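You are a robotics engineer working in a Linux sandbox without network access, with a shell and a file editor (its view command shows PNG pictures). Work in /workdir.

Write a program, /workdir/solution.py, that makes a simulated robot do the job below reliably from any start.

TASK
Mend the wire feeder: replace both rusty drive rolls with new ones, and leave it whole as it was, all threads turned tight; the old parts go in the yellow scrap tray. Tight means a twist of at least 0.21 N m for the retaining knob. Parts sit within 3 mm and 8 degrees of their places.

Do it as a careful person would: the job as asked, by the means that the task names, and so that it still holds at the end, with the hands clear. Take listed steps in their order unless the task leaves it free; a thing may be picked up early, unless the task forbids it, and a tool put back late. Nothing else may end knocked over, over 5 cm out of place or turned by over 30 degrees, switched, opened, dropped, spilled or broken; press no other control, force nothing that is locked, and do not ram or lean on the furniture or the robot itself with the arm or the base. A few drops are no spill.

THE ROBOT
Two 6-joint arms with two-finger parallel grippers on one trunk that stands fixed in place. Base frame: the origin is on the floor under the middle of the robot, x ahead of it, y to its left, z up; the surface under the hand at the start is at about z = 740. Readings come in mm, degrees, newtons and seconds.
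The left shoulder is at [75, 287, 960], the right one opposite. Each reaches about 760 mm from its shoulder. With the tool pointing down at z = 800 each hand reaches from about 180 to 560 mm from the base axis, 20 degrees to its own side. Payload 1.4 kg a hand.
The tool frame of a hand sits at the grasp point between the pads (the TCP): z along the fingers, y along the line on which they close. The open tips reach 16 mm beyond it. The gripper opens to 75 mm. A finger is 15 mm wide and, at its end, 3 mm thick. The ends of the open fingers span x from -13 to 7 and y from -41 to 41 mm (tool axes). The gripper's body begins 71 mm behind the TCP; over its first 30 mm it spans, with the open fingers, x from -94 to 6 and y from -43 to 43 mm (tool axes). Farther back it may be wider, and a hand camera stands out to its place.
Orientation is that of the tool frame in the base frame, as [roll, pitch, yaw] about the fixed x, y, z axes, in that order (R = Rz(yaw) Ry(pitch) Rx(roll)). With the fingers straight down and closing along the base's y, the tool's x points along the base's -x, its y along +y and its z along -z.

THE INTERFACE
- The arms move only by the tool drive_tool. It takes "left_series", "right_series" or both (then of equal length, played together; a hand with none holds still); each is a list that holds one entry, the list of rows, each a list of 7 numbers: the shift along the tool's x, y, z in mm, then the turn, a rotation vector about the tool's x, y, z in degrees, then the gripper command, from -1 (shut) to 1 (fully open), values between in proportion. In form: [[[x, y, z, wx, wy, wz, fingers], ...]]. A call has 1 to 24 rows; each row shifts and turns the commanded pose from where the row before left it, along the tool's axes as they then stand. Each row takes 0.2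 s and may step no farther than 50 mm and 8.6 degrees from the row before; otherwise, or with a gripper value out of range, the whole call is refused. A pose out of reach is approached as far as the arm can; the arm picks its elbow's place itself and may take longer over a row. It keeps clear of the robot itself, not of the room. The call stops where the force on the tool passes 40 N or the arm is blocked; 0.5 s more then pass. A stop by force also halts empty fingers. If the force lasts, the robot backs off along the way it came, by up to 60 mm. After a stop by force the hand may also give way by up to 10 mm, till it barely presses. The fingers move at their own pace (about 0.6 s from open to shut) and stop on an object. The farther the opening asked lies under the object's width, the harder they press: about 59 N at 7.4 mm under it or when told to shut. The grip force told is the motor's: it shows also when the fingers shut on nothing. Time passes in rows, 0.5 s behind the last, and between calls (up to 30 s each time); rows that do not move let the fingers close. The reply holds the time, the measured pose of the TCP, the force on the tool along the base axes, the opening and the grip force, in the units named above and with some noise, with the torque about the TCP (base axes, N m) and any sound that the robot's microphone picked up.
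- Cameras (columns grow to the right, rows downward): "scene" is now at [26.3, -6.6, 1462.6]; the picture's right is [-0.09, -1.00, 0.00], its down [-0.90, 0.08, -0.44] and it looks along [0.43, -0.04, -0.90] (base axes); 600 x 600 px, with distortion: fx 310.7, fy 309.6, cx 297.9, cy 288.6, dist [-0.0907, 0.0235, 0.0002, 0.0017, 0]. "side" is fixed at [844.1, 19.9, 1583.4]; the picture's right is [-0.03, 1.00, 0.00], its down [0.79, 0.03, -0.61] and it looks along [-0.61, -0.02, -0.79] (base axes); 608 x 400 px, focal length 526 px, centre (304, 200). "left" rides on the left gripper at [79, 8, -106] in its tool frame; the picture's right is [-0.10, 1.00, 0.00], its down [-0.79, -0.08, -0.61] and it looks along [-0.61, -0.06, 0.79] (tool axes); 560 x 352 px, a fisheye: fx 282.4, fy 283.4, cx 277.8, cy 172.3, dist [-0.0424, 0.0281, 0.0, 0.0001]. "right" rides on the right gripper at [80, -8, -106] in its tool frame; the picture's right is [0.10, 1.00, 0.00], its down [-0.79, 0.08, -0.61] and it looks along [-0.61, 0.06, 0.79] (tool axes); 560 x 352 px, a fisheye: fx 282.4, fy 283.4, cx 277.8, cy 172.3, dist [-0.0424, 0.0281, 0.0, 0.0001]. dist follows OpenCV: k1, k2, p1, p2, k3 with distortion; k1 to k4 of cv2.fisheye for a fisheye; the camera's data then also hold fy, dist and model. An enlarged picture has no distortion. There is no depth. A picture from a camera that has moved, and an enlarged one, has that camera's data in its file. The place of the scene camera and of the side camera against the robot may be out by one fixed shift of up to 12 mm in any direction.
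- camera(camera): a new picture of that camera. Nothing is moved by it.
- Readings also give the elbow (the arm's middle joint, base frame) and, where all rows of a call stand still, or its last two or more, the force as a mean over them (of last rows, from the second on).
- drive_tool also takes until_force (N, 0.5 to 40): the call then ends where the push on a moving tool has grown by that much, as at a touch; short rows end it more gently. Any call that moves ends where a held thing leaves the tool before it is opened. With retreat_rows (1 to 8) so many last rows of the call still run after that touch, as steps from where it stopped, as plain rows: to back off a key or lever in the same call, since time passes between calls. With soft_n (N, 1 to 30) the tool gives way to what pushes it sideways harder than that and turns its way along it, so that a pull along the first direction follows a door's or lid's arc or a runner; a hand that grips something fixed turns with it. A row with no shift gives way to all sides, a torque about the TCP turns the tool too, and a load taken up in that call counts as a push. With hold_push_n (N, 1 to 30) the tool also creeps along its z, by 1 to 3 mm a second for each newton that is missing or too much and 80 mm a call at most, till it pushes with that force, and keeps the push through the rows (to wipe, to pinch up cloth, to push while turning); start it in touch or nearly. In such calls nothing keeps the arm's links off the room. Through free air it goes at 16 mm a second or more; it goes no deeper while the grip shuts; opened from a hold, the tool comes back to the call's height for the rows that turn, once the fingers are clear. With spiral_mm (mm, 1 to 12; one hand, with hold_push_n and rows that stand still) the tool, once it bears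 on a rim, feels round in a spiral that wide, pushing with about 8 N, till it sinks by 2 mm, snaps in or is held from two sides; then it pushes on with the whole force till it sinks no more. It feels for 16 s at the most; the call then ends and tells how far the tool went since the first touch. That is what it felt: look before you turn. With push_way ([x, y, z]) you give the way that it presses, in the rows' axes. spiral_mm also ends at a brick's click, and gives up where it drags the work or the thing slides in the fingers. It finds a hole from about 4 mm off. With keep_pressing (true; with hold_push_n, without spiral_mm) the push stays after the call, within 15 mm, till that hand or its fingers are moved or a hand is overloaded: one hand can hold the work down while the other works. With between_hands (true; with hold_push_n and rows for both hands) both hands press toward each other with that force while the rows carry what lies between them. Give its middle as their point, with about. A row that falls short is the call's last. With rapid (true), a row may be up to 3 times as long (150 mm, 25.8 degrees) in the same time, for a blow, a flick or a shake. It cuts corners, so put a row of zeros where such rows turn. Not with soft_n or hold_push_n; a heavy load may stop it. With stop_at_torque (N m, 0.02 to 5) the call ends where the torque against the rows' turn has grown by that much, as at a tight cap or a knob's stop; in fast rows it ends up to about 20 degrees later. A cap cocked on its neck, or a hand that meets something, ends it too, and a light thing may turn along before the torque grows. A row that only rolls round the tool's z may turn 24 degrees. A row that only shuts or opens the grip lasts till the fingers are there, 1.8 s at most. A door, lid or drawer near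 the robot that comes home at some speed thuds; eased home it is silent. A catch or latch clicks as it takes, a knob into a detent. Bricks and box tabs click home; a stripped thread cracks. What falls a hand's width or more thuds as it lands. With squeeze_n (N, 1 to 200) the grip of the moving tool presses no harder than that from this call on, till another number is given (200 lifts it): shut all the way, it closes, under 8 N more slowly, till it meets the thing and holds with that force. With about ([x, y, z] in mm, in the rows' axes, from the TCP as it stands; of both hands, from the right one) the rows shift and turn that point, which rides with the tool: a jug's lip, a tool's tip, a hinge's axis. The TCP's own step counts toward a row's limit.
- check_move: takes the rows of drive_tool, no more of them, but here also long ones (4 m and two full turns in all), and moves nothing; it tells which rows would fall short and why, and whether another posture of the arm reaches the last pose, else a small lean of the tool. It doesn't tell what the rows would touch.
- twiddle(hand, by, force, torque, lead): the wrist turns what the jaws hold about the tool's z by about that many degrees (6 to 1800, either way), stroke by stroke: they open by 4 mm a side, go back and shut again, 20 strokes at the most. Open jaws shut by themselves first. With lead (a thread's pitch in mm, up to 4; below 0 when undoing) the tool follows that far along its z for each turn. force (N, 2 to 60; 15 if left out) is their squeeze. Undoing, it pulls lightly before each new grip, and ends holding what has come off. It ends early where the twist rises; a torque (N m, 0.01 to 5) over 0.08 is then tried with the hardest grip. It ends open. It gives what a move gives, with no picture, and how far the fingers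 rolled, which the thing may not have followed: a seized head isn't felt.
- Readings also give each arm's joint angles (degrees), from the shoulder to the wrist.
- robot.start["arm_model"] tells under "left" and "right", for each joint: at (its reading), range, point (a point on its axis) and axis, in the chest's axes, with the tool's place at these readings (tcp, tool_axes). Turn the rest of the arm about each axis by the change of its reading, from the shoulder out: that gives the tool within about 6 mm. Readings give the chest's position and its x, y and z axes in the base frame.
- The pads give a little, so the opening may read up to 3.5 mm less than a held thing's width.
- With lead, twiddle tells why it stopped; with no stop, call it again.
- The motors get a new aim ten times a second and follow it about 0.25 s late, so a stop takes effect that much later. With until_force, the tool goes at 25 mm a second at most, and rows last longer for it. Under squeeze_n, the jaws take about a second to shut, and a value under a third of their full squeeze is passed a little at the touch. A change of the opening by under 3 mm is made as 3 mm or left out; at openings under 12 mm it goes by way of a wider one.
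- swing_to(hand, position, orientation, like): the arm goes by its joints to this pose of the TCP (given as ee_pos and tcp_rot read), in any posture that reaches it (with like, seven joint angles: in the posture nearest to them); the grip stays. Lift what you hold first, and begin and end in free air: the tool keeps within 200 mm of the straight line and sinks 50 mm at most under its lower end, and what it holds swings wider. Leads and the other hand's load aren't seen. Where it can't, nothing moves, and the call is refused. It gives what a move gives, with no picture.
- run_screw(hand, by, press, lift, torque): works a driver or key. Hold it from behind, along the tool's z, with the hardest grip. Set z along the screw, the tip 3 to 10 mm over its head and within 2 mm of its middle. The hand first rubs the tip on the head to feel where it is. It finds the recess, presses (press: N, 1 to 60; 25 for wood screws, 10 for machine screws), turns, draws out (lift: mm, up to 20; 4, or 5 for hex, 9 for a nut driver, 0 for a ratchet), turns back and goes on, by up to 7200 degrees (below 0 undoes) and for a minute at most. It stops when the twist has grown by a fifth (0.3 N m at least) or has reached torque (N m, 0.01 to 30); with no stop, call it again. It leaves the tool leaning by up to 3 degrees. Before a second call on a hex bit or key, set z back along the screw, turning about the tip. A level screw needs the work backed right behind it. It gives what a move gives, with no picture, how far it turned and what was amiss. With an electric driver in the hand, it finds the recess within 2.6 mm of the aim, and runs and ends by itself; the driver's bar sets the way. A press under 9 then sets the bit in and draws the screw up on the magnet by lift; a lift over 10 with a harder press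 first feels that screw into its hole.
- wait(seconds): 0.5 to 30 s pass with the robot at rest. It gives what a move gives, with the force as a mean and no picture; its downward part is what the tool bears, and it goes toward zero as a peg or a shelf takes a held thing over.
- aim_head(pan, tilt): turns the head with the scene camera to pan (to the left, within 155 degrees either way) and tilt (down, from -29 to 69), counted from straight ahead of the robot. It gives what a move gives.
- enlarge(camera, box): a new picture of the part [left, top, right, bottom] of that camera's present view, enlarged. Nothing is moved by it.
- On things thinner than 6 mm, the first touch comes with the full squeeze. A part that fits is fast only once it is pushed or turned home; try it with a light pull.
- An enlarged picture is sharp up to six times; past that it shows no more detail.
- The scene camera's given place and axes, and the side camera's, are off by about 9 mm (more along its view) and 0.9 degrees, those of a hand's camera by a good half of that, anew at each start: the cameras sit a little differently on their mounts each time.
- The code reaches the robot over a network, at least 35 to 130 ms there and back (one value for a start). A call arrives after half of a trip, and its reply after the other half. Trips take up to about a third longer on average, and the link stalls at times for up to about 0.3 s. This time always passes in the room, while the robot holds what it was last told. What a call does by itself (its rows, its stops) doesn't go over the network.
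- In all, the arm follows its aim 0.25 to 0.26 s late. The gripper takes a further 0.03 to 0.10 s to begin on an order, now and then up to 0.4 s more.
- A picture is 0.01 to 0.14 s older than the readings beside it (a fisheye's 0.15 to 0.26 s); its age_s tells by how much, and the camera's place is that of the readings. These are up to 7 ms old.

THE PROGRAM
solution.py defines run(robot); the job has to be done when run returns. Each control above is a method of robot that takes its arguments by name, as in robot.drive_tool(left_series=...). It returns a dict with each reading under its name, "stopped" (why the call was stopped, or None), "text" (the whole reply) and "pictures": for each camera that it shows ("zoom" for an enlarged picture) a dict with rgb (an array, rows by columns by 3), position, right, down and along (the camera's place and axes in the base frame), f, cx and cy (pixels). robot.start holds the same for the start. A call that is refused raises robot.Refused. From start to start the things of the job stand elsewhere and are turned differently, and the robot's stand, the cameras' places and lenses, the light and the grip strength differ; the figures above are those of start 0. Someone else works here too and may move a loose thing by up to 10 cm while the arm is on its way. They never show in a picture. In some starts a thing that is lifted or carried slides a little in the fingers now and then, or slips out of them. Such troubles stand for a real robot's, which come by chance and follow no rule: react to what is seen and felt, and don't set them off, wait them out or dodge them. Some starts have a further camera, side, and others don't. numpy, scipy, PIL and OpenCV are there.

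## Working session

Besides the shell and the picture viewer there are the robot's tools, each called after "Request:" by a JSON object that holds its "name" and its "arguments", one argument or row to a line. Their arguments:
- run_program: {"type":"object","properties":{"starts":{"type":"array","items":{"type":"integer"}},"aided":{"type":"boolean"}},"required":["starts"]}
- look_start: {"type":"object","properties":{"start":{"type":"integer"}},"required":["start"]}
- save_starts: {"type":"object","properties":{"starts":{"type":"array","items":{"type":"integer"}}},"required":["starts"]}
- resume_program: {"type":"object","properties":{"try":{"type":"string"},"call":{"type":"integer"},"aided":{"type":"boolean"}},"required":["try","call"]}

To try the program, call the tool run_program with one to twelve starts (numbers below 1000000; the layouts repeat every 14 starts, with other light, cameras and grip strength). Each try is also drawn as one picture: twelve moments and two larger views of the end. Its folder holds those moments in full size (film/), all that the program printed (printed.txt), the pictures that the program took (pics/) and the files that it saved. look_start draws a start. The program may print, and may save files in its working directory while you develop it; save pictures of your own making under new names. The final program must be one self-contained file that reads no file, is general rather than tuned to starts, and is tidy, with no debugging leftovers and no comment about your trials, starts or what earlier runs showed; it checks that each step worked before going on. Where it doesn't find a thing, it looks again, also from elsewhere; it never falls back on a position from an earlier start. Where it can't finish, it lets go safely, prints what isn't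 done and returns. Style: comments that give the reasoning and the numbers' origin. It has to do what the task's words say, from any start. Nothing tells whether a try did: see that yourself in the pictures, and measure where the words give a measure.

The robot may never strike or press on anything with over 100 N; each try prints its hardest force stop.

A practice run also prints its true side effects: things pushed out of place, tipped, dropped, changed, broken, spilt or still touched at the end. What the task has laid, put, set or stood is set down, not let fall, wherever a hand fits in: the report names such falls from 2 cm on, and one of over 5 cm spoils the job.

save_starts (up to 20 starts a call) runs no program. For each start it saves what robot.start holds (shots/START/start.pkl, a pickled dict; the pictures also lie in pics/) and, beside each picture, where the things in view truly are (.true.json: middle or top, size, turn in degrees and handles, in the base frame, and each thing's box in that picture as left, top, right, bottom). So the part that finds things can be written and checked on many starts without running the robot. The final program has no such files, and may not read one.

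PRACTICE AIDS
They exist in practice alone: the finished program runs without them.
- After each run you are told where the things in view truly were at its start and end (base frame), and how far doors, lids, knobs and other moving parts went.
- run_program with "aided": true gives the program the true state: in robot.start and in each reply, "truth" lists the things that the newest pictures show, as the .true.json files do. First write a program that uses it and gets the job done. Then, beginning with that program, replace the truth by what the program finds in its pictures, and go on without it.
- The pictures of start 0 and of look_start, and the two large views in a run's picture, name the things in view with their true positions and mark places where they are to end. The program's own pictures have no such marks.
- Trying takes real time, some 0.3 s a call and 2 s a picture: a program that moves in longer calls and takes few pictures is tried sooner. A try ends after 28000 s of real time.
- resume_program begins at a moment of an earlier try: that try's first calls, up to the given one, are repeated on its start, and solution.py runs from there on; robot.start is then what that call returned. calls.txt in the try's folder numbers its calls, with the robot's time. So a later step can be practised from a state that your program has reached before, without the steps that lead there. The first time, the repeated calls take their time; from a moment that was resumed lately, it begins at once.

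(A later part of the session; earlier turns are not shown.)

```bash
cd /workdir && cat src/50_bench.py src/35_table.py
```

```text
# ---------------------------------------------------------------- what stands where

def seat(side, z):
    """A place on the left (1) or right (-1) shaft. At this heading a roll fits the hexagon."""
    return shift(0, side * SHAFT_Y, z)


def off_shaft(T):
    return norm([T[0, 3], abs(T[1, 3]) - SHAFT_Y])


def shaft_at(T):
    """The shaft that a pose is on, or 0."""
    return int(np.sign(T[1, 3])) if T is not None and off_shaft(T) < 5 and lean(T) < LEVEL else 0


def over_feeder(T):
    return (T[:2, 3] > BODY_OUTLINE.min(0)).all() and (T[:2, 3] < BODY_OUTLINE.max(0)).all()


class Thing:
    """A knob (DARK), a rusty roll (RUST) or a new one (STEEL). It has no pose
    while it is carried, or while its place isn't known."""

    def __init__(self, skin, T=None):
        self.skin, self.pose = skin, T
        self.part = KNOB if skin == DARK else ROLL
        self.name = {DARK: 'knob', RUST: 'rusty roll', STEEL: 'new roll'}[skin]
        self.carried = self.tight = False

    def prism(self):
        x, y, z = self.pose[:3, 3]
        if self.skin == RUST and lean(self.pose) < LEVEL:
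            return circle(x, y, 19.9), z - 5.5, z + 5.5, RUST
        corners = apply(self.pose, self.part.hull)
        return cv2.convexHull(np.float32(corners[:, :2]))[:, 0], corners[:, 2].min(), corners[:, 2].max() + 1, PLAIN


class Bench:
    """What is known of the table: the feeder's frame, the parts, the tray and the leaflet."""

    def __init__(self, robot):
        self.robot, self.head = robot, Eye(robot, 'scene')
        self.base = self.tray = self.at_first = None
        self.wall = np.zeros((len(XS), len(YS)), bool)
        self.things = [Thing(skin, T) for side in (1, -1) for skin, T in (
            (RUST, seat(side, ROLL_SEAT)), (DARK, seat(side, KNOB_SEAT)), (STEEL, None))]

    def standing(self, but=None):
        return [thing for thing in self.things if thing.pose is not None and thing is not but]

    def missing(self):
        return [thing for thing in self.things if thing.pose is None and not thing.carried]

    def complete(self):
        return self.tray is not None and not self.missing()

    def fitted(self, part, side):
        return next((thing for thing in self.things if thing.part is part and shaft_at(thing.pose) == side), None)

    def loose(self, skin):
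        """The things of a kind that are in a hand, or stand ready to be taken."""
        return [thing for thing in self.things if thing.skin == skin and (
            thing.carried or thing.pose is not None and not shaft_at(thing.pose) and not self.fallen(thing))]

    def fallen(self, thing):
        """Whether a thing is tipped, hangs on a shaft or is in the way of one. Scrap may lie as it likes."""
        T = thing.pose
        if shaft_at(T):
            return thing.part is ROLL and T[2, 3] > ROLL_SEAT + 5
        if thing.skin == RUST and self.in_tray(T):
            return False
        return lean(T) > LEVEL or off_shaft(T) < thing.part.radius + ROLL.radius + 5

    def feeder(self):
        return Fixture(feeder_prisms() + [thing.prism() for thing in self.standing() if over_feeder(thing.pose)], 2.5)

    def find_feeder(self):
        """Finds the feeder by its red rim, then by its edges, and so the places of the
        scene camera and the robot in its frame."""
        frame = shift(-400, 0, -TABLE_Z)    # centres the map on the arms' range
        for pan, tilt in ((0, 62), (0, 50), (25, 58), (-25, 58)):
            self.robot.aim_head(pan=pan, tilt=tilt)
            picture = self.robot.camera(camera='scene')['pictures']['scene']
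            self.head.place = frame @ camera_pose(picture)
            top = Map(View(picture, self.head.place), 52)
            for rim in top.spots(top.red, (163, 244), (-9, 0), (-35, -22), 0.3)[:3]:
                # The rim looks the same turned round; its middle is 20.5 mm behind the shafts.
                guesses = [rim @ spin(way + turn) @ shift(-20.5, 0, -52) for way in (0, 180) for turn in (-3, 0, 3)]
                T, share = search(self.head.look(rim[:3, 3], 165), self.feeder(), guesses,
                                  lattice(steps(18, 3), steps(18, 3), steps(30, 15)), 3, (20, 20, 20, .7, .7, 5))
                if share > 0.6:
                    self.head.place = inv(T) @ self.head.place
                    self.base = inv(shift(*T[:2, 3]) @ spin(heading(T))) @ frame
                    view = self.feeder_view()
                    self.at_first, self.head.cast = Map(view, 70).rgb, view.warmth(PLATE_POINTS)
                    return
        raise Setback('the feeder is not to be seen')

    def feeder_view(self):
        return self.head.look((20, 0, PLATE_TOP), 150)

    def find_tray(self, view):
        top = Map(view, TRAY_RIM / 2)
        found = top.spots(top.yellow, TRAY_SIZE, (-25, 0), (10, 22), 0.45)
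        return shift(z=-TRAY_RIM / 2) @ found[0] if found else None

    def find_wall(self, view):
        """All that is big and not in front of the shafts, but for the feeder, counts as the leaflet."""
        return Map(view, 0, feeder_prisms()).bulk & (XS[:, None] > 0)

    def table_spots(self, view):
        """Places beside the feeder where something small is not of the table's colour."""
        top = Map(view, 10, feeder_prisms())
        spots = top.spots(top.odd, 16, (-16, 0), (11, 17), 0.2, unseen=0.2)
        # The table's front edge is 215 mm from the shafts.
        return [T for T in spots if not top.bulk[tuple(cells(T[:3, 3]))] and T[0, 3] > -200 and abs(T[1, 3]) < 600]

    def feeder_spots(self):
        """Places on the feeder that don't look as they did at first."""
        top = Map(self.feeder_view(), 70)
        changed = norm(np.log((top.rgb + 25) / (self.at_first + 25)), axis=2) > 0.15
        return [T for T in top.spots(changed, 13, (-13, 0), None, 0.25, unseen=0) if over_feeder(T)]

    def resting(self, part, T):
        """A seen pose, put right by what is known of how things lie."""
        if part is ROLL and lean(T) > 90:
            T = T @ tipped(0, 180)
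        if lean(T) < LEVEL:
            T = upright(T)
        if over_feeder(T):
            return T
        return shift(z=TRAY_FLOOR * self.in_tray(T) - apply(T, part.hull)[:, 2].min()) @ T

    def identify(self, eye, spot, levels=(True, False)):
        """Looks closely at a spot for the missing parts, standing level or else tipped.
        Returns whether that spot needs no further look."""
        parts = [part for part in (ROLL, KNOB) if any(thing.part is part for thing in self.missing())
                 and not self.known(part, spot)]
        if not parts:
            return True
        view = eye.close_up(spot[:3, 3], ROLL.radius + 14)
        for level in levels:
            best, tilt = (SURE, None, None), 1 if level else 8
            for part in parts:
                for family in part.postures(level):
                    T, share = locate(view, part, spot[:3, 3], 14, family, (10, 10, 10, tilt, tilt, 12))
                    # Few edges are more easily matched by chance: a knob's, or those of a half hidden part.
                    share -= 0.15 * (part is KNOB)
                    if not level:
                        share *= view.clear(view.pixels(apply(inv(view.place) @ T, part.hull))).mean()
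                    # Rust is warmer than grey by 0.17, the other parts not at all.
                    rusty = view.warmth(apply(T, raised(circle(0, 0, 0.75 * part.radius), 0))) > eye.cast + 0.1
                    thing = next((thing for thing in self.missing()
                                  if thing.part is part and (thing.skin == RUST) == rusty), None)
                    if thing and share > best[0] and norm(gap(T, spot)[:3]) < 35 and not self.known(part, T):
                        best = share, thing, T
            _, thing, T = best
            if thing:
                thing.pose = self.resting(thing.part, T)
                return True
        return False

    def known(self, part, T):
        """Whether such a part is already known to take up that place."""
        return any(thing.part is part and norm(gap(T, thing.pose)[:2]) < 1.7 * part.radius for thing in self.standing())

    def survey(self):
        """Takes stock with the scene camera, while the arms are out of its way. Loose things
        may have been moved, so what isn't on the feeder is looked for anew. From so far off
        only level parts are told surely; the spots that it can't make out are returned."""
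        view = self.head.look()
        self.tray, self.wall = self.find_tray(view), self.find_wall(view)
        for thing in self.standing():
            if not over_feeder(thing.pose):
                thing.pose = None
        spots = [T for T in self.table_spots(view) if not self.identify(self.head, T, [True])]
        if self.missing():
            spots += [T for T in self.feeder_spots() if not self.identify(self.head, T, [True])]
        return spots

    def in_tray(self, T):
        return (T is not None and self.tray is not None
                and (abs((inv(self.tray) @ T)[:2, 3]) < np.array(TRAY_SIZE) / 2 - 10).all())

    def obstacles(self, but, margin):
        prisms = feeder_prisms() + [thing.prism() for thing in self.standing(but)]
        # The robot's own platform with the arms' feet, as measured in the side camera's pictures.
        prisms.append((apply(self.base, raised(rect(-200, 160, -440, 440), 0))[:, :2], 0, 920 - TABLE_Z, PLAIN))
        if self.tray is not None:
            a, b = np.array(TRAY_SIZE) / 2
            for wall in (rect(-a, a, b - 4, b), rect(-a, a, -b, 4 - b), rect(a - 4, a, -b, b), rect(-a, 4 - a, -b, b)):
                prisms.append((apply(self.tray, raised(wall, 0))[:, :2], 0, TRAY_RIM, PLAIN))
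        return Obstacles(prisms, self.wall, margin)

    def vacant(self, places, thing):
        """Those places where the thing would touch no other."""
        return [T for T in places if all(norm(gap(T, other.pose)[:2]) > thing.part.radius + other.part.radius + 4
                                         for other in self.standing(thing))]

    def tray_places(self, roll):
        if self.tray is None:
            raise Setback('the tray is not to be seen')
        return self.vacant([self.tray @ shift(x, y, TRAY_FLOOR + ROLL.half)
                            for y in (0, 18, -18) for x in (30, -30, 0)], roll)

    def plate_places(self, knob, side):
        """The plate's two bare front corners, where a knob is out of the way but at hand."""
        return self.vacant([shift(-33, s * 72, PLATE_TOP + KNOB.half) for s in (side, -side)], knob)

    def table_places(self, thing):
        """Bare places on the table, those in front of the feeder first."""
        points = lattice(steps(160, 40), steps(280, 40), [thing.part.half])
        points = points[self.obstacles(thing, 40).near[tuple(cells(points).T)] == 0]
        places = [shift(*p) for p in sorted(points, key=lambda p: norm(p[:2] - (-110, 0)))]
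        return [T for T in places if not self.in_tray(T)]


# ---------------------------------------------------------------- choosing a grasp

class Plan:
    """A hand and a grasp that take a thing from where it is to one of some goals.

    Tilt 10 comes first: there the last joint stands upright, and turns the tool by
    itself. More tilt reaches further; less keeps the camera off the robot's platform.
    A knob on its stud also needs room to be turned by sweep either way.
    """

    TILTS = (10, 15, 5, 20, 0, 25, 30, -10, -20)

    def __init__(self, bench, hands, thing, goals):
        self.thing, part = thing, thing.part
        if thing.carried:
            choices = [(hand, [hand.grasp]) for hand in hands if hand.held is thing]
        else:
            hands = sorted(hands, key=lambda hand: sum(
                norm(T[:2, 3] - apply(hand.base, hand.chain.points[0])[:2]) for T in (thing.pose, *goals[:1])))
            turns = np.arange(0, part.period, 15) if part.flats is None else [part.flats]
            choices = [(hand, [part.grasp(turn, tilt) for turn in turns]) for tilt in self.TILTS for hand in hands]
        self.fingers = finger_points(part.width + OPEN)
        for margin, self.sweep, self.bend in ((4, 90, 35), (4, 45, 35), (2, 45, 35), (2, 45, 22)):
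            self.room = bench.obstacles(thing, margin)
            for self.hand, grasps in choices:
                options = []
                for self.grasp in grasps:
                    start, strain = (None, 0) if thing.carried else self.stance([upright(thing.pose)])
                    if strain is not None:
                        goal, more = self.stance(goals)
                        if goal is not None:
                            options.append((strain + more, start, goal, self.grasp))
                if options:
                    _, self.start, self.goal, self.grasp = min(options, key=lambda option: option[0])
                    return
        raise OutOfReach(f'no hand can bring the {thing.name} to its place')

    def stance(self, places):
        """The first place at which the grasp is free and in reach, turned in the
        part's symmetry so as to twist the wrist least; and that twist."""
        hand, part = self.hand, self.thing.part
        for T in places:
            sweep = steps(self.sweep, 15) if part is KNOB and shaft_at(T) else [0]
            twists = wrap(np.arange(0, 360, part.period) + heading(T @ self.grasp @ spin(90)) - 90 - hand.bearing(T))
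            for k in np.argsort(abs(twists)):
                P = T @ spin(k * part.period)
                tools = [P @ spin(angle) @ self.grasp for angle in sweep]
                if (abs(twists[k]) + sweep[-1] < 115 and all(self.room.free(tool, self.fingers) for tool in tools)
                        and all(hand.reaches(tool, self.bend) and hand.reaches(shift(z=22) @ tool, slack=2.5)
                                for tool in tools[::3])):
                    return P, abs(twists[k])
        return None, None


class Rescue:
    """A hand and a grasp for a thing that has fallen, and the tilt at which to put it down.

    The fingers close along the level line across the thing's axis, so that tilting the
    tool turns it toward upright; the last 15 degrees it tips by itself. Where there is
    no room for that, it is first taken to a bare place as it lies.
    """

    # Beyond these, the gripper's body or its camera comes down on the table.
    LOWEST, HIGHEST = -35, 40

    def __init__(self, bench, hands, thing):
        self.thing, self.start, part = thing, thing.pose, thing.part
        slant, way = lean(self.start), np.degrees(np.arctan2(*self.start[1::-1, 2]))
        if LEVEL < slant < 180 - LEVEL:
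            ways = [(way, 1), (way + 180, -1)]
        else:
            ways = [(heading(self.start) + 22.5 + turn, sign) for turn in range(0, 360, 45) for sign in (1, -1)]
        tilts = sorted(range(self.LOWEST, self.HIGHEST + 1, 5), key=abs)
        fingers = finger_points(part.width + OPEN)
        for turn, margin in product((min(slant, self.HIGHEST - self.LOWEST), 0), (4, 2)):
            self.room = bench.obstacles(thing, margin)
            for tilt, lift, self.hand, (yaw, sign) in product(tilts, (0, 1.5, 3), hands, ways):
                tool = shift(*self.start[:3, 3] + lift * UP) @ aim(yaw, tilt) @ shift(*-part.pad)
                self.grasp, self.tilt = inv(self.start) @ tool, tilt + sign * turn
                if (self.LOWEST <= self.tilt <= self.HIGHEST and abs(wrap(yaw - self.hand.bearing(tool))) < 105
                        and self.room.free(tool, fingers) and self.hand.reaches(tool, 30)
                        and self.hand.reaches(shift(z=22) @ tool, slack=2.5)):
                    return
        raise OutOfReach(f'no hand can get at the {thing.name}')
# ---------------------------------------------------------------- the table from above

CELL = 2.0
XS, YS = steps(400, CELL), steps(700, CELL)


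def cells(points):
    """The map's rows and columns at these places."""
    index = np.round((points[..., :2] - [XS[0], YS[0]]) / CELL)
    return np.clip(index, 0, [len(XS) - 1, len(YS) - 1]).astype(np.int32)


def disc(radius):
    return cv2.getStructuringElement(cv2.MORPH_ELLIPSE, (2 * int(round(radius / CELL)) + 1,) * 2)


class Map:
    """A picture redrawn from straight above, as if all in it lay at the height z.
    What lies behind the prisms counts as not seen."""

    def __init__(self, view, z, prisms=()):
        Q = apply(inv(view.place), lattice(XS, YS, [z])).reshape(len(XS), len(YS), 3)
        pixels = view.pixels(Q)
        self.z, self.rgb = z, sample(view.smooth, pixels)
        hidden = cv2.dilate(sample(view.paint(inv(view.place), prisms), pixels, cv2.INTER_NEAREST), disc(4)) > 0
        self.seen = view.clear(pixels) & (Q[..., 2] > 0.3 * norm(Q, axis=2)) & ~hidden
        tint = tints(self.rgb)
        self.red, self.yellow = tint[..., 0] > 0.24, tint[..., 1] > 0.18
        # The cameras' casts differ, so the table's colour is taken from the picture itself.
        around = self.seen & ~self.yellow & (abs(XS[:, None]) < 150) & (abs(YS) < 450)
        table = np.median(tint[around], axis=0) if around.any() else np.zeros(2)
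        self.odd = (norm(tint - table, axis=2) > 0.045) & ~self.yellow
        # Whatever is wider than any part: the leaflet, the floor.
        self.bulk = cv2.morphologyEx(np.uint8(self.odd & ~hidden), cv2.MORPH_OPEN, disc(32)) > 0

    def spots(self, mask, size, on, off, least, unseen=0.4):
        """The poses, best first, where mask is set on one band and not on another, if given.

        The bands are in mm outside the outline of a circle (size is its radius) or of a
        rectangle (size is its two sides). What isn't seen counts with the share unseen.
        """
        mask = np.where(self.seen, mask, unseen).astype(np.float32)
        is_round = np.isscalar(size)
        side = steps((size if is_round else norm(size) / 2) + 35, CELL)
        turns, scores = [0] if is_round else np.arange(-90, 90, 3), []
        for turn in turns:
            uv = abs(apply(spin(-turn), lattice(side, side))[:, :2]).reshape(len(side), len(side), 2)
            outside = norm(uv, axis=2) - size if is_round else (uv - np.array(size) / 2).max(2)
            bands = [(outside >= low) & (outside <= high) for low, high in filter(None, (on, off))]
            scores.append(cv2.filter2D(mask, -1, sum(sign * band / band.sum() for sign, band in zip((1, -1), bands))))
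        best, poses = np.max(scores, axis=0), []
        while best.max() > least and len(poses) < 20:
            i, j = np.unravel_index(best.argmax(), best.shape)
            turn = turns[np.argmax([score[i, j] for score in scores])]
            poses.append(shift(XS[i], YS[j], self.z) @ spin(turn))
            cv2.circle(best, (int(j), int(i)), int(1.5 * np.max(size) / CELL), 0, -1)
        return poses


# ---------------------------------------------------------------- what a hand may run into

def finger_points(opening):
    sections = np.vstack([np.linspace(a, b, 6) for a, b in zip(FINGER, FINGER[1:])])
    return np.array([(x, sign * (opening / 2 + y), z) for z, back, front, thick in sections
                     for x in np.linspace(back, front, 8) for y in (0, thick) for sign in (1, -1)])


# In tool axes: the gripper's body as the task gives it, the wrist, and the camera on its stalk.
BODY = np.vstack([lattice(np.linspace(-94, 6, 8), np.linspace(-43, 43, 7), (-71, -105)),
                  lattice((-90, -50, -10), (-40, 0, 40), (-150, -220)),
                  lattice((72, 100), (-22, 0, 22), (-98, -128))])


class Obstacles:
    """The heights of everything on the table, grown by a margin; a hand that
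    is free at a pose is also free all the way up from it."""

    def __init__(self, prisms, wall, margin):
        heights = wall * np.float32(LEAFLET_TOP)
        for outline, _, top, _ in sorted(prisms, key=lambda prism: prism[2]):
            cv2.fillPoly(heights, [cells(outline)[:, ::-1].copy()], float(top))
        self.margin = margin
        self.near, self.far = cv2.dilate(heights, disc(margin)), cv2.dilate(heights, disc(margin + 8))

    def free(self, T, fingers):
        tips, body = apply(T, fingers), apply(T, BODY)
        return ((tips[:, 2] > self.near[tuple(cells(tips).T)] - 0.5).all()
                and (body[:, 2] > self.far[tuple(cells(body).T)] + self.margin + 6).all())
```

```bash
cd /workdir && cat src/40_arm.py src/45_hand.py
```

```text
# ---------------------------------------------------------------- the arms

# The tool's height on long ways: a held knob then passes 18 mm over a fitted one.
TRAVEL_Z = 145.0


class Chain:
    """One arm's kinematics, from the model that the robot gives at the start."""

    JOINTS = [0, 1, 3, 4, 5, 6]     # the third of the seven readings never moves

    def __init__(self, start, side):
        model, chest = start['arm_model'][side], np.array(start['chest position'])
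        self.at, limits, points, axes = (
            np.array(model[key], float)[self.JOINTS] for key in ('at', 'range', 'point', 'axis'))
        self.points = points + chest
        self.axes = axes / norm(axes, axis=1)[:, None]
        self.low, self.high = limits.T
        self.tool = squared(model['tool_axes'], model['tcp'] + chest)
        # The elbow's reading with the arm stretched out. Near it the joints have to
        # race for a small move of the tool, and overshoot, so it is never sent there.
        upper, lower = np.diff(self.points[1:4, ::2], axis=0)
        self.straight = self.at[2] - np.degrees(np.arccos(upper @ lower / norm(upper) / norm(lower)))
        self.low[2] = self.straight + 14

    def forward(self, q):
        """The tool's pose, and how it changes per degree of each joint."""
        R, p, axes, points = np.eye(3), np.zeros(3), [], []
        for axis, point, angle in zip(self.axes, self.points, q - self.at):
            axes.append(R @ axis)
            points.append(R @ point + p)
            R = R @ rot(axis * angle)
            p = points[-1] - R @ point
        T = pose(R, p) @ self.tool
        return T, np.c_[np.radians(np.cross(axes, T[:3, 3] - points)), axes].T

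    def inverse(self, T, q, low=-np.inf, high=np.inf):
        """The joints for pose T, near q. Where a joint is at low or high, the
        position is kept and the orientation gives way."""
        q, weight = np.array(q, float), np.array([1, 1, 1, .3, .3, .3])
        for _ in range(40):
            F, J = self.forward(q)
            J, miss = J * weight[:, None], gap(F, T) * weight
            step = np.linalg.solve(J.T @ J + 1e-4 * np.eye(6), J.T @ miss)
            ended = ((q <= low) & (step < 0)) | ((q >= high) & (step > 0))
            if ended.any():
                J[:, ended] = 0
                step = np.linalg.solve(J.T @ J + 1e-4 * np.eye(6), J.T @ miss)
            size = abs(step).max()
            q = np.clip(q + step * min(1, 20 / max(size, 1e-9)), low, high)
            if size < 0.01:
                break
        return q

    def seed(self, T):
        """Joints to start the search from: the arm faces the pose, half
        stretched, and the last joint makes up the yaw."""
        x, y = T[:2, 3] - self.points[0, :2]
        bearing = np.degrees(np.arctan2(y, x))
        yaw = np.degrees(np.arctan2(-T[0, 1], T[1, 1]))
        first, last = self.axes[0] @ UP, -self.axes[5] @ self.tool[:3, 2]     # the arms are mirrored
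        return np.clip([first * bearing, 40, 90, 50, 90, last * wrap(yaw - bearing)], self.low, self.high)


class Arm:
    """An arm that is told where its tool is truly to go.

    The joints read up to some degrees wrong. Each look at the feeder tells where
    the hand truly is, and a Kalman filter puts that down to six joint offsets
    and a shift of the arm's foot, so that it carries over to other postures.
    """

    # A joint rests this many degrees short of its command (measured by
    # reversing each joint in small steps).
    STICTION = np.array([.22, .65, .35, .2, .28, .28])

    def __init__(self, robot, side):
        self.robot, self.side = robot, side
        self.chain = Chain(robot.start, side)
        self.base = shift(z=-TABLE_Z)   # the robot's base in the feeder's frame, once that is found
        self.errors = np.zeros(9)
        self.doubt = np.diag([1.0, 1, 1, 2, 2, 2, 12, 12, 5]) ** 2
        self.rest = np.zeros(6)         # what the latest look left unexplained
        self.opening = 75.0             # as commanded
        self.barred = []                # poses at which the robot's own body was in the way
        self.take(robot.start)
        self.command = self.reading

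    def take(self, reply):
        def value(name):
            return np.array(reply[f'{self.side}_{name}'], float)
        roll, pitch, yaw = value('tcp_rot')
        self.reading = pose(rot((0, 0, yaw)) @ rot((0, pitch, 0)) @ rot((roll, 0, 0)), value('ee_pos'))
        self.q = self.chain.inverse(self.reading, value('joint angles')[Chain.JOINTS])
        self.told = {key: value(name).tolist() for key, name in (
            ('position', 'ee_pos'), ('orientation', 'tcp_rot'), ('like', 'joint angles'))}
        self.force, self.torque = value('ft_force'), value('ft_torque')
        self.width = float(value('width'))

    def modelled(self, q):
        return shift(*self.errors[6:]) @ self.base @ self.chain.forward(q + self.errors[:6])[0]

    def placed(self, q):
        """Where the tool truly is when the joints read q."""
        return nudged(self.modelled(q), self.rest)

    @property
    def now(self):
        return self.placed(self.q)

    def learn(self, T):
        """Takes in that the tool has been seen to be at T."""
        self.doubt += np.diag([.05] * 6 + [.3] * 3) ** 2
        J = self.chain.forward(self.q + self.errors[:6])[1]
        H = np.c_[np.kron(np.eye(2), self.base[:3, :3]) @ J, np.eye(6)[:, :3]]
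        gain = self.doubt @ H.T @ inv(H @ self.doubt @ H.T + np.diag([.8] * 3 + [.25] * 3) ** 2)
        self.errors += gain @ gap(self.modelled(self.q), T)
        self.doubt -= gain @ H @ self.doubt
        self.rest = gap(self.modelled(self.q), T)

    def joints(self, T, near=None):
        """The readings at which the tool is truly at T, or as near as it gets."""
        chain, offsets = self.chain, self.errors[:6]
        T = inv(self.base) @ shift(*-self.errors[6:]) @ nudged(T, -self.rest)
        q = chain.seed(T) if near is None else near
        # 2 degrees are kept from each end, for the friction lead.
        return chain.inverse(T, q + offsets, chain.low + offsets + 2, chain.high + offsets - 2) - offsets

    def reaches(self, T, bend=0, slack=0.5):
        """Whether the tool gets to T with the elbow still bent by so many degrees."""
        if (norm(T[:3, 3] - apply(self.base, self.chain.points[1])) > 700
                or any(norm(gap(T, P)[:3]) < 30 and norm(gap(T, P)[3:]) < 12 for P in self.barred)):
            return False
        q = self.joints(T)
        return q[2] + self.errors[2] > self.chain.straight + bend and abs(gap(self.placed(q), T)).max() < slack

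    def send(self, steps, **options):
        """Plays (joints, opening) pairs as rows; None for the joints stands still."""
        for first in range(0, len(steps), 24):
            rows = []
            for q, self.opening in steps[first:first + 24]:
                row = np.zeros(6)
                if q is not None:
                    # The robot rounds a row to 0.1; unless that is followed
                    # here, its command and ours drift apart.
                    D = inv(self.command) @ self.chain.forward(q)[0]
                    row = np.r_[D[:3, 3], rotvec(D[:3, :3])].round(1)
                    self.command = self.command @ pose(rot(row[3:]), row[:3])
                rows.append([*row.tolist(), float(np.clip(self.opening / 37.5 - 1, -1, 1))])
            reply = self.robot.drive_tool(**{self.side + '_series': [rows]}, **options)
            self.take(reply)
            if reply['stopped']:
                self.give_up(reply['stopped'])
            if 'out of reach' in reply['text']:
                if "robot's body" in reply['text']:
                    self.barred.append(self.now)
                self.give_up('a row was out of reach')

    def give_up(self, why):
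        """Rows are steps from the robot's command, which isn't known once some have
        been left out. A swing to where the tool already is makes it known again."""
        self.command = self.reading
        with suppress(self.robot.Refused):
            self.take(self.robot.swing_to(hand=self.side, **self.told))
        raise Setback(f'the {self.side} hand did not get through ({why})')

    def rows(self, way, pace, turn, lead=True):
        """Joint commands through the joint positions of way, at most pace mm
        and turn degrees apart, each ahead by the friction it will meet."""
        out, last, ahead = [], self.chain.inverse(self.command, self.q), np.zeros(6)
        before = self.q
        for q in way:
            if lead:
                ahead = np.clip(ahead + (q - before) / 0.3, -1, 1)
            goal, before = q + ahead * self.STICTION, q
            poses = [self.chain.forward(last + (goal - last) * t)[0] for t in np.linspace(0, 1, 7)]
            gaps = np.array([gap(A, B) for A, B in zip(poses, poses[1:])])
            n = int(6 * max(norm(gaps[:, :3], axis=1).max() / pace, norm(gaps[:, 3:], axis=1).max() / turn)) + 1
            out += [last + (goal - last) * (i + 1) / n for i in range(n)]
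            last = goal
        return out

    def through(self, poses, q=None):
        way = [self.q if q is None else q]
        for T in poses:
            way.append(self.joints(T, way[-1]))
        return way[1:]

    def move(self, T, pace=30, opening=None):
        """A straight move, for short ways."""
        self.play(self.rows(self.through(line(self.now, T)), pace, 8) + [None], opening)

    def travel(self, T, opening=None, rooms=()):
        """A long way: up to the travel height, across, and down to T. The way across
        is straight, or bowed as far as it takes to be free in one of the rooms."""
        A, B = (shift(z=max(0, TRAVEL_Z - P[2, 3])) @ P for P in (self.now, T))
        up = self.through(line(self.now, A))
        down = self.through([T] + line(T, B), self.joints(T))[::-1]
        step, turn = gap(A, B)[:3], down[0] - up[-1]
        shares = np.linspace(0, 1, int(max(norm(step) / 30, abs(turn).max() / 15)) + 2)[1:-1]

        def across(bow):
            for share in shares:
                # The wrist goes evenly from one posture to the other, so it stays in its range.
                P = self.placed(up[-1] + share * turn)
                place = shift(*(A[:3, 3] + share * step + np.sin(np.pi * share) * np.array(bow)))
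                yield place @ spin(self.bearing(place) - self.bearing(P)) @ pose(P[:3, :3])

        fingers = finger_points(opening or self.width)
        bows = [(x, 0, z) for z in (0, 50) for x in (0, -40, 40, -80, -120)]
        # 12 mm lower, for the arm's sag and what the fingers hold.
        free = (bow for room in rooms for bow in bows if all(room.free(shift(z=-12) @ P, fingers) for P in across(bow)))
        bow = next(free, None) if rooms else bows[0]
        if bow is None:
            raise Setback(f'the {self.side} hand has no free way')
        self.play(self.rows(up + self.through(across(bow), up[-1]) + down, 35, 8) + [None] * 3, opening)
        if norm(gap(self.now, T)[:3]) > 20:
            self.give_up('it was held up on its way')

    def station(self, x, y, z, yaw):
        """A pose in the robot's base frame, given for the left arm and mirrored for the right."""
        sign = 1 if self.side == 'left' else -1
        return self.base @ shift(x, sign * y, z) @ aim(sign * yaw, 0)

    def bearing(self, T):
        """The yaw at which the wrist is midway in its range at this place."""
        x, y = T[:2, 3] - apply(self.base, self.chain.points[0])[:2]
        return np.degrees(np.arctan2(y, x))

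    def play(self, rows, opening=None, **options):
        opening = self.opening if opening is None else opening
        self.send([(q, opening) for q in rows], **options)

    def grip(self, opening):
        self.play([None, None], opening)

    def relax(self):
        """Sends the arm to where it is, which takes off whatever it presses with."""
        self.play(self.rows([self.q], 30, 8, lead=False) + [None])

    def settle(self, T, within=0.5, height=1.0):
        """Creeps to T against the joints' friction; a joint that hasn't
        budged gets a little more each time."""
        more = np.zeros(6)
        for _ in range(8):
            miss = gap(self.now, T)
            if norm(miss[:2]) < within and abs(miss[2]) < height and norm(miss[3:]) < 1:
                return True
            before, step = self.q, self.joints(T, self.q) - self.q
            way = np.sign(step) * (abs(step) > 0.06)
            more = np.where(more * way > 0, more, 0)
            self.play(self.rows([before + step + 0.85 * way * self.STICTION + more], 30, 8, lead=False))
            more = np.where(abs(self.q - before) < 0.05, more + 0.1 * way, 0)
        return False


OPEN = 12.0         # how much wider than a part the fingers go round it
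HOVER = 35.0        # how far above its place a hand stops to look at a part


class FingerOutline:
    """The fingers' outlines in pictures at several openings, in the hand camera's given axes."""

    def __init__(self, views, to_camera):
        self.views, self.to_camera = views, to_camera

    def match(self, _, T, reach):
        counts = (16, 10, 6, 2, 16, 16)
        k = np.repeat(np.arange(len(counts)), counts)
        shares = np.concatenate([(np.arange(n) + 0.5) / n * 0.8 + 0.1 for n in counts])
        sides = np.diff(FINGER_EDGE, axis=0)[k]
        columns = []
        for view, opening in self.views:
            for sign in (1, -1):
                points = (FINGER_EDGE[k] + shares[:, None] * sides + [0, opening / 2, 0]) * [1, sign, 1]
                points = apply(self.to_camera, points)
                along = -sign * sides * [1, sign, 1] @ self.to_camera[:3, :3].T / 30
                points, pixels, normals = view.in_sight((points, *view.across(T, points, along)))
                offset, found = peaks(slopes(view.smooth, pixels, normals, reach)[..., 1], 2.5)
                columns.append((points, pixels + offset[:, None] * normals, normals, found))
        return [np.concatenate(column) for column in zip(*columns)]


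def finger_blocks(opening):
    """The corners of convex blocks, in tool axes, that hold the fingers with a little to spare."""
    sections = FINGER + (2, -3, 3, 2.5)
    return [np.array([(x, sign * (opening / 2 + y), z) for z, *xs, thick in pair for x in xs for y in (-1.5, thick)])
            for sign in (1, -1) for pair in zip(sections, sections[1:])]


class Hand(Arm, Eye):
    """An arm with its camera, and the thing that it holds."""

    def __init__(self, robot, side):
        Arm.__init__(self, robot, side)
        Eye.__init__(self, robot, side)
        self.mount = inv(self.reading) @ camera_pose(self.lens)
        self.held = None
        self.grasp = None       # the tool's pose in the held thing's axes, as planned
        self.load = None        # the held thing's pose in tool axes, as seen

    @property
    def place(self):
        return self.now @ self.mount

    def blockers(self):
        blocks = finger_blocks(self.width)
        if self.held:
            blocks.append(apply(self.load, self.held.part.hull * 1.15))
        return [apply(inv(self.mount), block) for block in blocks]

    def calibrate(self):
        """Finds how the camera sits on its mount, from the fingers at two openings."""
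        views = []
        for opening in (68, 36):
            self.play([None] * 3, opening)
            views.append((View(self.enlarge((0, 0.14, 1), 200), None), self.width))
        # The task gives about 5 mm and 0.5 degrees, more along the view.
        T, share = fit(views[0][0], FingerOutline(views, inv(self.mount)), np.eye(4),
                       (45, 40, 30, 20, 15, 10, 8, 6, 4, 3, 2, 2), (4, 4, 7, .35, .35, .35))
        if share > 0.75:
            self.mount = self.mount @ inv(T)
        return share > 0.75

    def fix(self, feeder, span=0):
        """Finds the hand's true pose from a look at the feeder; it may be span mm out."""
        view = self.look((0, np.clip(self.now[1, 3], -SHAFT_Y, SHAFT_Y), 65), 130)
        T, share = fit(view, feeder, inv(view.place), (8, 6, 4, 3, 2, 2), (20, 20, 20, 5, 5, 5))
        seen = view.place @ T
        if share < 0.7 or span:
            span = max(span, 12)
            guesses = [spin(yaw) for yaw in steps(span / 5, 2)]
            shifts = lattice(steps(span, 3), steps(span, 3), steps(span / 2, 6))
            seen, share = search(view, feeder, guesses, shifts, 4, (20, 20, 20, 5, 5, 5))
        if share > 0.6:
            self.learn(inv(seen) @ self.now)
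            self.cast = view.warmth(apply(seen, PLATE_POINTS))
        return share > 0.6

    def measure(self):
        """Finds how the held thing sits. Between the pads it can slide, and turn about
        the closing axis and about its own."""
        part = self.held.part
        view = View(self.look(apply(self.now, self.load[:3, 3]), part.radius + 14).lens, self.mount)
        for span, pitch, step in ((4, 5, 0.7), (14, 45, 1.2)):
            turns = steps(part.period / 2 if part.flats is None else 0, 7.5)
            guesses = [nudged(self.load @ spin(turn), np.array([0, 0, 0, 0, angle, 0]))
                       for angle in steps(pitch, 5) for turn in turns]
            T, share = search(view, part, guesses, lattice(x=steps(span, step), z=steps(span, step)),
                              step, (3, 3, 3, 3, 3, 10))
            if share > SURE:
                self.load = T
                return True
        return False

    @property
    def carried(self):
        """The held thing's pose."""
        return self.now @ self.load

    def tool_for(self, T):
        """The tool's pose that puts the held thing at T."""
        return T @ inv(self.load)

    def clasp(self, thing, T):
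        """Shuts on a thing that stands at T, with the full squeeze."""
        self.held, self.load = thing, inv(self.now) @ T
        self.grip(thing.part.width - 8)
        self.check()

    def swivel(self, K, grasp, start, end, heights=(0, 0), opening=None, turn=25):
        """Sets the fingers, and takes a grasp round the axis of K from one angle and height to another."""
        shares = np.linspace(0, 1, int(np.ceil(abs(end - start) / (0.91 * turn))) + 1)[1:]
        way = self.through([K @ shift(z=np.interp(share, (0, 1), heights)) @ spin(start + (end - start) * share) @ grasp
                            for share in shares])
        first = [] if opening in (None, self.opening) else [None]
        self.play(first + self.rows(way, 100, turn), opening, rapid=True)

    def holds(self):
        """Fingers that have closed further than the thing is wide have lost it."""
        return abs(self.width - self.held.part.width) < 3.5

    def check(self):
        if not self.holds():
            raise Setback(f'the {self.held.name} is not in the {self.side} hand')

    def release(self):
        """Takes the push off, opens and rises clear."""
        thing, T = self.held, self.now
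        self.relax()
        self.grip(thing.part.width + OPEN)
        self.held, thing.carried = None, False
        self.move(shift(z=HOVER) @ T, 15)
```

```bash
cd /workdir && cat src/10_geometry.py src/20_shapes.py
```

```text
"""Mends the wire feeder: knobs off, rusty rolls into the scrap tray, new rolls on, knobs tight.

A roll has 0.4 mm of play on its shaft, while the arms' readings are out by millimetres
and degrees. So the bolted-down feeder serves as the measure of everything: a model of its
edges, matched in a hand's camera, tells where that hand truly is, and the same camera
tells where a part stands and how it sits between the fingers.

The program keeps a list of the six parts and their places, and always takes the first
step that this list leaves to do. Each step checks its own outcome; after a setback (a
part was moved, or slipped) the table is surveyed anew and the work goes on from there.
"""

from collections import Counter
from contextlib import suppress
from functools import partial
from itertools import product

import cv2
import numpy as np

inv = np.linalg.inv
norm = np.linalg.norm
UP = np.array([0.0, 0, 1])


class Setback(Exception):
    """A step didn't work out; the job takes stock and goes on from what it then sees."""


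class OutOfReach(Setback):
    """No grasp serves both where a thing is and where it is to go."""


# ---------------------------------------------------------------- geometry
# Poses are 4 x 4 matrices; lengths are in mm and angles in degrees.

def rot(vector):
    return cv2.Rodrigues(np.radians(np.asarray(vector, float)))[0]


def rotvec(R):
    return np.degrees(cv2.Rodrigues(np.ascontiguousarray(R))[0].ravel())


def pose(R=np.eye(3), p=(0, 0, 0)):
    T = np.eye(4)
    T[:3, :3], T[:3, 3] = R, p
    return T


def shift(x=0.0, y=0.0, z=0.0):
    return pose(p=(x, y, z))


def spin(angle):
    return pose(rot((0, 0, angle)))


def tipped(way, angle):
    """An orientation whose z axis leans by angle toward the heading way."""
    return spin(way) @ pose(rot((0, angle, 0)))


def squared(axes, origin):
    """The pose with these three axes, whose figures come rounded."""
    U, _, Vt = np.linalg.svd(np.array(axes, float).T)
    return pose(U @ Vt, origin)


def apply(T, points):
    return np.asarray(points, float) @ T[:3, :3].T + T[:3, 3]


def gap(A, B):
    """The shift and the turn, in base axes, that take pose A to pose B."""
    return np.r_[B[:3, 3] - A[:3, 3], rotvec(B[:3, :3] @ A[:3, :3].T)]


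def nudged(T, step):
    """The inverse of gap: T, shifted and turned about its own origin."""
    return pose(rot(step[3:]) @ T[:3, :3], T[:3, 3] + step[:3])


def wrap(angle, period=360.0):
    return (angle + period / 2) % period - period / 2


def heading(T):
    return np.degrees(np.arctan2(T[1, 0], T[0, 0]))


def lean(T):
    """The angle between a pose's z axis and the vertical."""
    return np.degrees(np.arccos(np.clip(T[2, 2], -1, 1)))


def upright(T):
    return shift(*T[:3, 3]) @ spin(heading(T))


def line(A, B):
    """Poses at most 25 mm apart on the straight way from A to B."""
    step = gap(A, B)
    n = int(norm(step[:3]) / 25) + 1
    return [nudged(A, step * (i + 1) / n) for i in range(n)]


def aim(yaw, tilt):
    """A tool orientation. At (0, 0) the fingers point down and the hand's camera
    is on the robot's side; tilt swings the tips away from the camera's side
    about the closing axis, so the pads stay upright."""
    return pose(rot((0, 0, yaw)) @ rot((0, -tilt, 0)) @ np.diag([-1.0, 1, -1]))


def circle(x, y, radius, n=48, phase=0.0):
    a = np.radians(phase) + np.arange(n) * 2 * np.pi / n
    return np.c_[x + radius * np.cos(a), y + radius * np.sin(a)]


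def rect(x0, x1, y0, y1):
    y0, y1 = sorted((y0, y1))
    return np.array([[x0, y0], [x1, y0], [x1, y1], [x0, y1]], float)


def steps(span, step):
    """Values step apart from -span to span, with 0 among them."""
    return np.arange(-(span // step), span // step + 1) * float(step)


def lattice(x=(0,), y=(0,), z=(0,)):
    return np.stack(np.meshgrid(x, y, z, indexing='ij'), -1).reshape(-1, 3).astype(float)


def raised(outline, z):
    return np.c_[outline, np.full(len(outline), float(z))]


# ---------------------------------------------------------------- shapes

# What a surface looks like. PLAIN things only hide others.
DARK, RED, PLATE, STEEL, RUST, PLAIN = range(1, 7)


class Shape:
    """Prisms (outline, bottom, top, skin) along z, and points on their edges.

    Each point knows its edge's direction and the two faces that meet there, which
    tells from where it is seen. A clockwise outline is a hole.
    """

    def __init__(self, prisms, spacing):
        self.prisms, rows = prisms, []

        def add(points, *columns):
            rows.append(np.hstack([points] + [np.ones((len(points), 1)) * c for c in columns]))

        for outline, bottom, top, skin in prisms:
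            if skin in (RED, PLAIN):
                continue
            sides = np.roll(outline, -1, 0) - outline
            lengths = norm(sides, axis=1)
            along = raised(sides / lengths[:, None], 0)
            outward = np.cross(along, UP)
            counts = np.maximum(1, np.round(lengths / spacing)).astype(int)
            k = np.repeat(np.arange(len(outline)), counts)
            shares = np.concatenate([(np.arange(n) + 0.5) / n for n in counts])
            rim = outline[k] + sides[k] * shares[:, None]
            add(raised(rim, top), along[k], UP, outward[k], [skin, True])
            add(raised(rim, bottom), along[k], -UP, outward[k], [skin, True])
            for z in np.linspace(bottom, top, int((top - bottom) / spacing) + 1)[1:-1]:
                add(raised(outline, z), UP, np.roll(outward, 1, 0), outward, [skin, False])
        rows = np.vstack(rows)
        self.points, self.along, self.face, self.other = (rows[:, i:i + 3] for i in (0, 3, 6, 9))
        self.skin, self.rim = rows[:, 12].astype(int), rows[:, 13] > 0

    def facing(self, eye):
        to_eye = eye - self.points
        return (to_eye * self.face).sum(1) > 0, (to_eye * self.other).sum(1) > 0


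class Fixture(Shape):
    """A shape seen from above, known by its outlines and the colours on their two sides."""

    # For the skin inside and the skin outside: the mix of red, green and blue that rises outward.
    CONTRASTS = {(DARK, PLATE): (0, 1, 0), (PLATE, RED): (1, -1, 0), (STEEL, DARK): (0, -1, 0),
                 (RUST, PLATE): (-1, 1, 0), (RUST, DARK): (-1, 1, 0)}

    def edges(self, view, T):
        """The edge points that show at pose T, with their pixels, normals and colour mixes."""
        one, other = self.facing(inv(T)[:3, 3])
        k = np.flatnonzero(one != other)
        pixels, normals = view.across(T, self.points[k], self.along[k])
        outward = view.pixels(apply(T, self.points[k] + 0.1 * (self.face[k] + self.other[k]))) - pixels
        normals *= np.sign((outward * normals).sum(1))[:, None]
        probes = pixels + np.array([-1.5, 2, 3.5])[:, None, None] * normals
        inside, near, far = sample(view.paint(T, self.prisms), probes, cv2.INTER_NEAREST)
        mix = np.zeros((len(k), 3))
        for (a, b), colour in self.CONTRASTS.items():
            mix[(self.skin[k] == a) & (inside == a) & (near == b) & (far == b)] = colour
        use = mix.any(1)
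        return self.points[k[use]], pixels[use], normals[use], mix[use]

    def match(self, view, T, reach):
        points, pixels, normals, mix = view.in_sight(self.edges(view, T))
        offset, found = peaks((slopes(view.smooth, pixels, normals, reach) * mix[:, None]).sum(2), 2.5)
        return points, pixels + offset[:, None] * normals, normals, found


class Part(Shape):
    """A loose part, about round, with its bore as the last prism. It is known by all
    its edges, whatever their colour: steel mirrors the room, and anything may lie behind.

    period is the turn after which it looks the same. The pads hold it at the yaw flats,
    where the opening reads width; the tool's point pad is then on its axis, and the
    finger tips reach down to tips.
    """

    def __init__(self, name, prisms, period, flats, width, pad, tips):
        super().__init__(prisms, 1.2)
        self.name, self.period, self.flats = name, period, flats
        self.width, self.pad, self.tips = width, np.array(pad, float), tips
        self.radius, self.half = norm(self.points[:, :2], axis=1).max(), self.points[:, 2].max()
        self.hull = np.vstack([raised(circle(0, 0, self.radius, 16), z) for z in (-self.half, self.half)])

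    def grasp(self, yaw, tilt):
        """The tool's pose, in the part's axes, that holds it upright."""
        T = aim(yaw, tilt) @ shift(*-self.pad)
        return shift(z=self.tips - apply(T, FINGER_EDGE)[:, 2].min()) @ T

    def postures(self, level):
        """The orientations in which it may stand level, or else lie tipped, in
        families that lean alike. A roll is the same either way up."""
        for angle in np.arange(0, 91 if self.flats is None else 181, 22.5):
            if level and not angle % 180:
                yield [tipped(turn, angle) for turn in steps(self.period / 2, 7.5)]
            elif not level and angle % 180:
                yield [tipped(way, angle) @ spin(turn) for way in range(0, 360, 15) for turn in (0, self.period / 2)]

    def edges(self, view, T):
        eye = inv(T)[:3, 3]
        one, other = self.facing(eye)
        k = np.flatnonzero(self.rim & (one | other))
        # An edge is hidden if its line of sight runs through the part.
        rays = eye - self.points[k]
        rays /= norm(rays, axis=1)[:, None]
        probes = self.points[k] + np.array([0, 1, 2, 4, 7, 11, 16])[:, None, None] * rays
        radius, z = norm(probes[..., :2], axis=2), probes[..., 2]
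        solid = np.any([(z > bottom) & (z < top) & (radius < norm(outline, axis=1).min() - 0.3)
                        for outline, bottom, top, _ in self.prisms[:-1]], axis=0)
        k = k[~(solid & (radius > norm(self.prisms[-1][0][0]))).any(0)]
        return (self.points[k], *view.across(T, self.points[k], self.along[k]))

    def match(self, view, T, reach):
        points, pixels, normals = view.in_sight(self.edges(view, T))
        offset, found = peaks(norm(slopes(view.even, pixels, normals, reach), axis=2), 1.2)
        return points, pixels + offset[:, None] * normals, normals, found


# ---------------------------------------------------------------- dimensions
# All were fitted to close-up pictures from many sides, to about 0.2 mm. Places are in
# the feeder's frame: the origin is on the table, midway under the two shafts; x runs
# from the feeder's front to its back, y to the left.

TABLE_Z = 740.0                 # in the robot's base frame, as the task gives it
SHAFT_Y = 34.0
PLATE_TOP, HEX_TOP, STUD_TOP = 58.0, 82.3, 92.0
ROLL_SEAT, KNOB_SEAT = 77.0, 95.0       # the heights of the parts' middles when fitted
PITCH = 1.25                    # M8, right-handed; the knob is off after 6 turns
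TRAY_SIZE, TRAY_FLOOR, TRAY_RIM = (150.0, 130.0), 4.0, 30.0
LEAFLET_TOP = 265.0
BODY_OUTLINE = rect(-61, 102, -122, 122)
PLATE_POINTS = lattice(np.linspace(-45, 75, 9), np.linspace(-75, 75, 9), [PLATE_TOP])


def cog(x, y, teeth, root, tip, phase):
    """A gear's outline. A tooth takes 0.72 of the pitch at its foot and 0.26 at its crest."""
    a = np.radians(phase + (np.arange(teeth)[:, None] + [-.36, -.13, .13, .36]).ravel() * 360 / teeth)
    return np.c_[x, y] + np.tile([root, tip, tip, root], teeth)[:, None] * np.c_[np.cos(a), np.sin(a)]


def feeder_prisms():
    """The feeder without rolls and knobs."""
    prisms = [(BODY_OUTLINE, 0, 52, RED),
              (rect(-53.1, 94.4, -104.9, 104.9), 56.5, 57, PLATE),      # plate, as its rounded edge shows
              (rect(-6, 46, -154, -122), 0, 50, PLAIN),                 # torch socket
              (rect(-46, -20, -146, 146), 0, 6, PLAIN),                 # feet
              (cog(-21, 0, 16, 15.1, 17.95, 2.8), 58.9, 66.1, DARK)]    # pinion
    for y, half in ((0, 3.75), (90, 6.75), (-90, 6.75)):                # wire guides and their tubes
        prisms += [(rect(14.85, 26.2, y - half, y + half), 58.4, 80.7, DARK),
                   (rect(18, 23, y - half - 7, y + half + 7), 74, 79.7, PLAIN)]
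    for side in (1, -1):
        y = side * SHAFT_Y
        lever = apply(shift(48.9, side * 88) @ spin(side * -52), raised(rect(-10, 47, -8, 8), 0))[:, :2]
        prisms += [(cog(0, y, 22, 21.55, 24.4, 10.2), 58.9, 66.1, DARK),
                   (circle(0, y, 14, 24), 66.1, 71, STEEL),             # the roll's seat
                   (circle(0, y, 10.2, 6, 30), 71, HEX_TOP, PLAIN),
                   (circle(0, y, 4.3, 8), HEX_TOP, STUD_TOP, PLAIN),
                   (lever, 58, 70.2, PLATE),                            # the idler's lever, pivot and roll
                   (circle(48.9, side * 88, 5, 12), 70.2, 72.4, DARK),
                   (circle(77.5, side * 51.3, 16.5, 16), 60, 82, PLAIN)]
    return prisms


def knob_outline():
    a = np.arange(64) * np.pi / 32
    return (13.95 + np.cos(8 * a))[:, None] * np.c_[np.cos(a), np.sin(a)]


# The outline of a finger as its hand's camera sees it, in tool axes, with y counted
# outward from the pad: down the slanting back, across the tip and up the front.
FINGER_EDGE = np.array([[-47.4, 2, -31.5], [-17.6, 0, 1.3], [-5.1, 0, 15.4], [5, 0, 15.3],
                        [5.9, 2.6, 16], [6, 7.5, -12.1], [5.9, 20.7, -43.5]])

# Its sections: z, x from and to, and the thickness.
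FINGER = np.array([[16, -5, 6, 3], [-13, -32, 6, 8.5], [-44, -62, 6, 21], [-57, -94, 7, 28]])

# The bore is 0.4 mm wider all round than the shaft, and turns 5 degrees either way on it.
ROLL = Part('roll', [(circle(0, 0, 19.37), -4.5, 6, STEEL), (circle(0, 0, 20), 2.8, 5.4, STEEL),
                     (circle(0, 0, 20), -1.15, 1.15, STEEL), (circle(0, 0, 20), -5.4, -2.8, STEEL),
                     (circle(0, 0, 10.66, 6, 30)[::-1], -6, 6, STEEL)],
            period=60, flats=None, width=39.2, pad=(-1.5, 0, 11), tips=-5)
# Each pad bears on two of the eight lobes, so the knob can't rock in the grip.
KNOB = Part('knob', [(knob_outline(), -3.7, 11.7, DARK), (circle(0, 0, 12.45, 32), -12, -1, STEEL),
                     (circle(0, 0, 4.45, 24)[::-1], -12, 11.7, DARK)],
            period=45, flats=22.5, width=27, pad=(-3, 0, 8), tips=-5)
```

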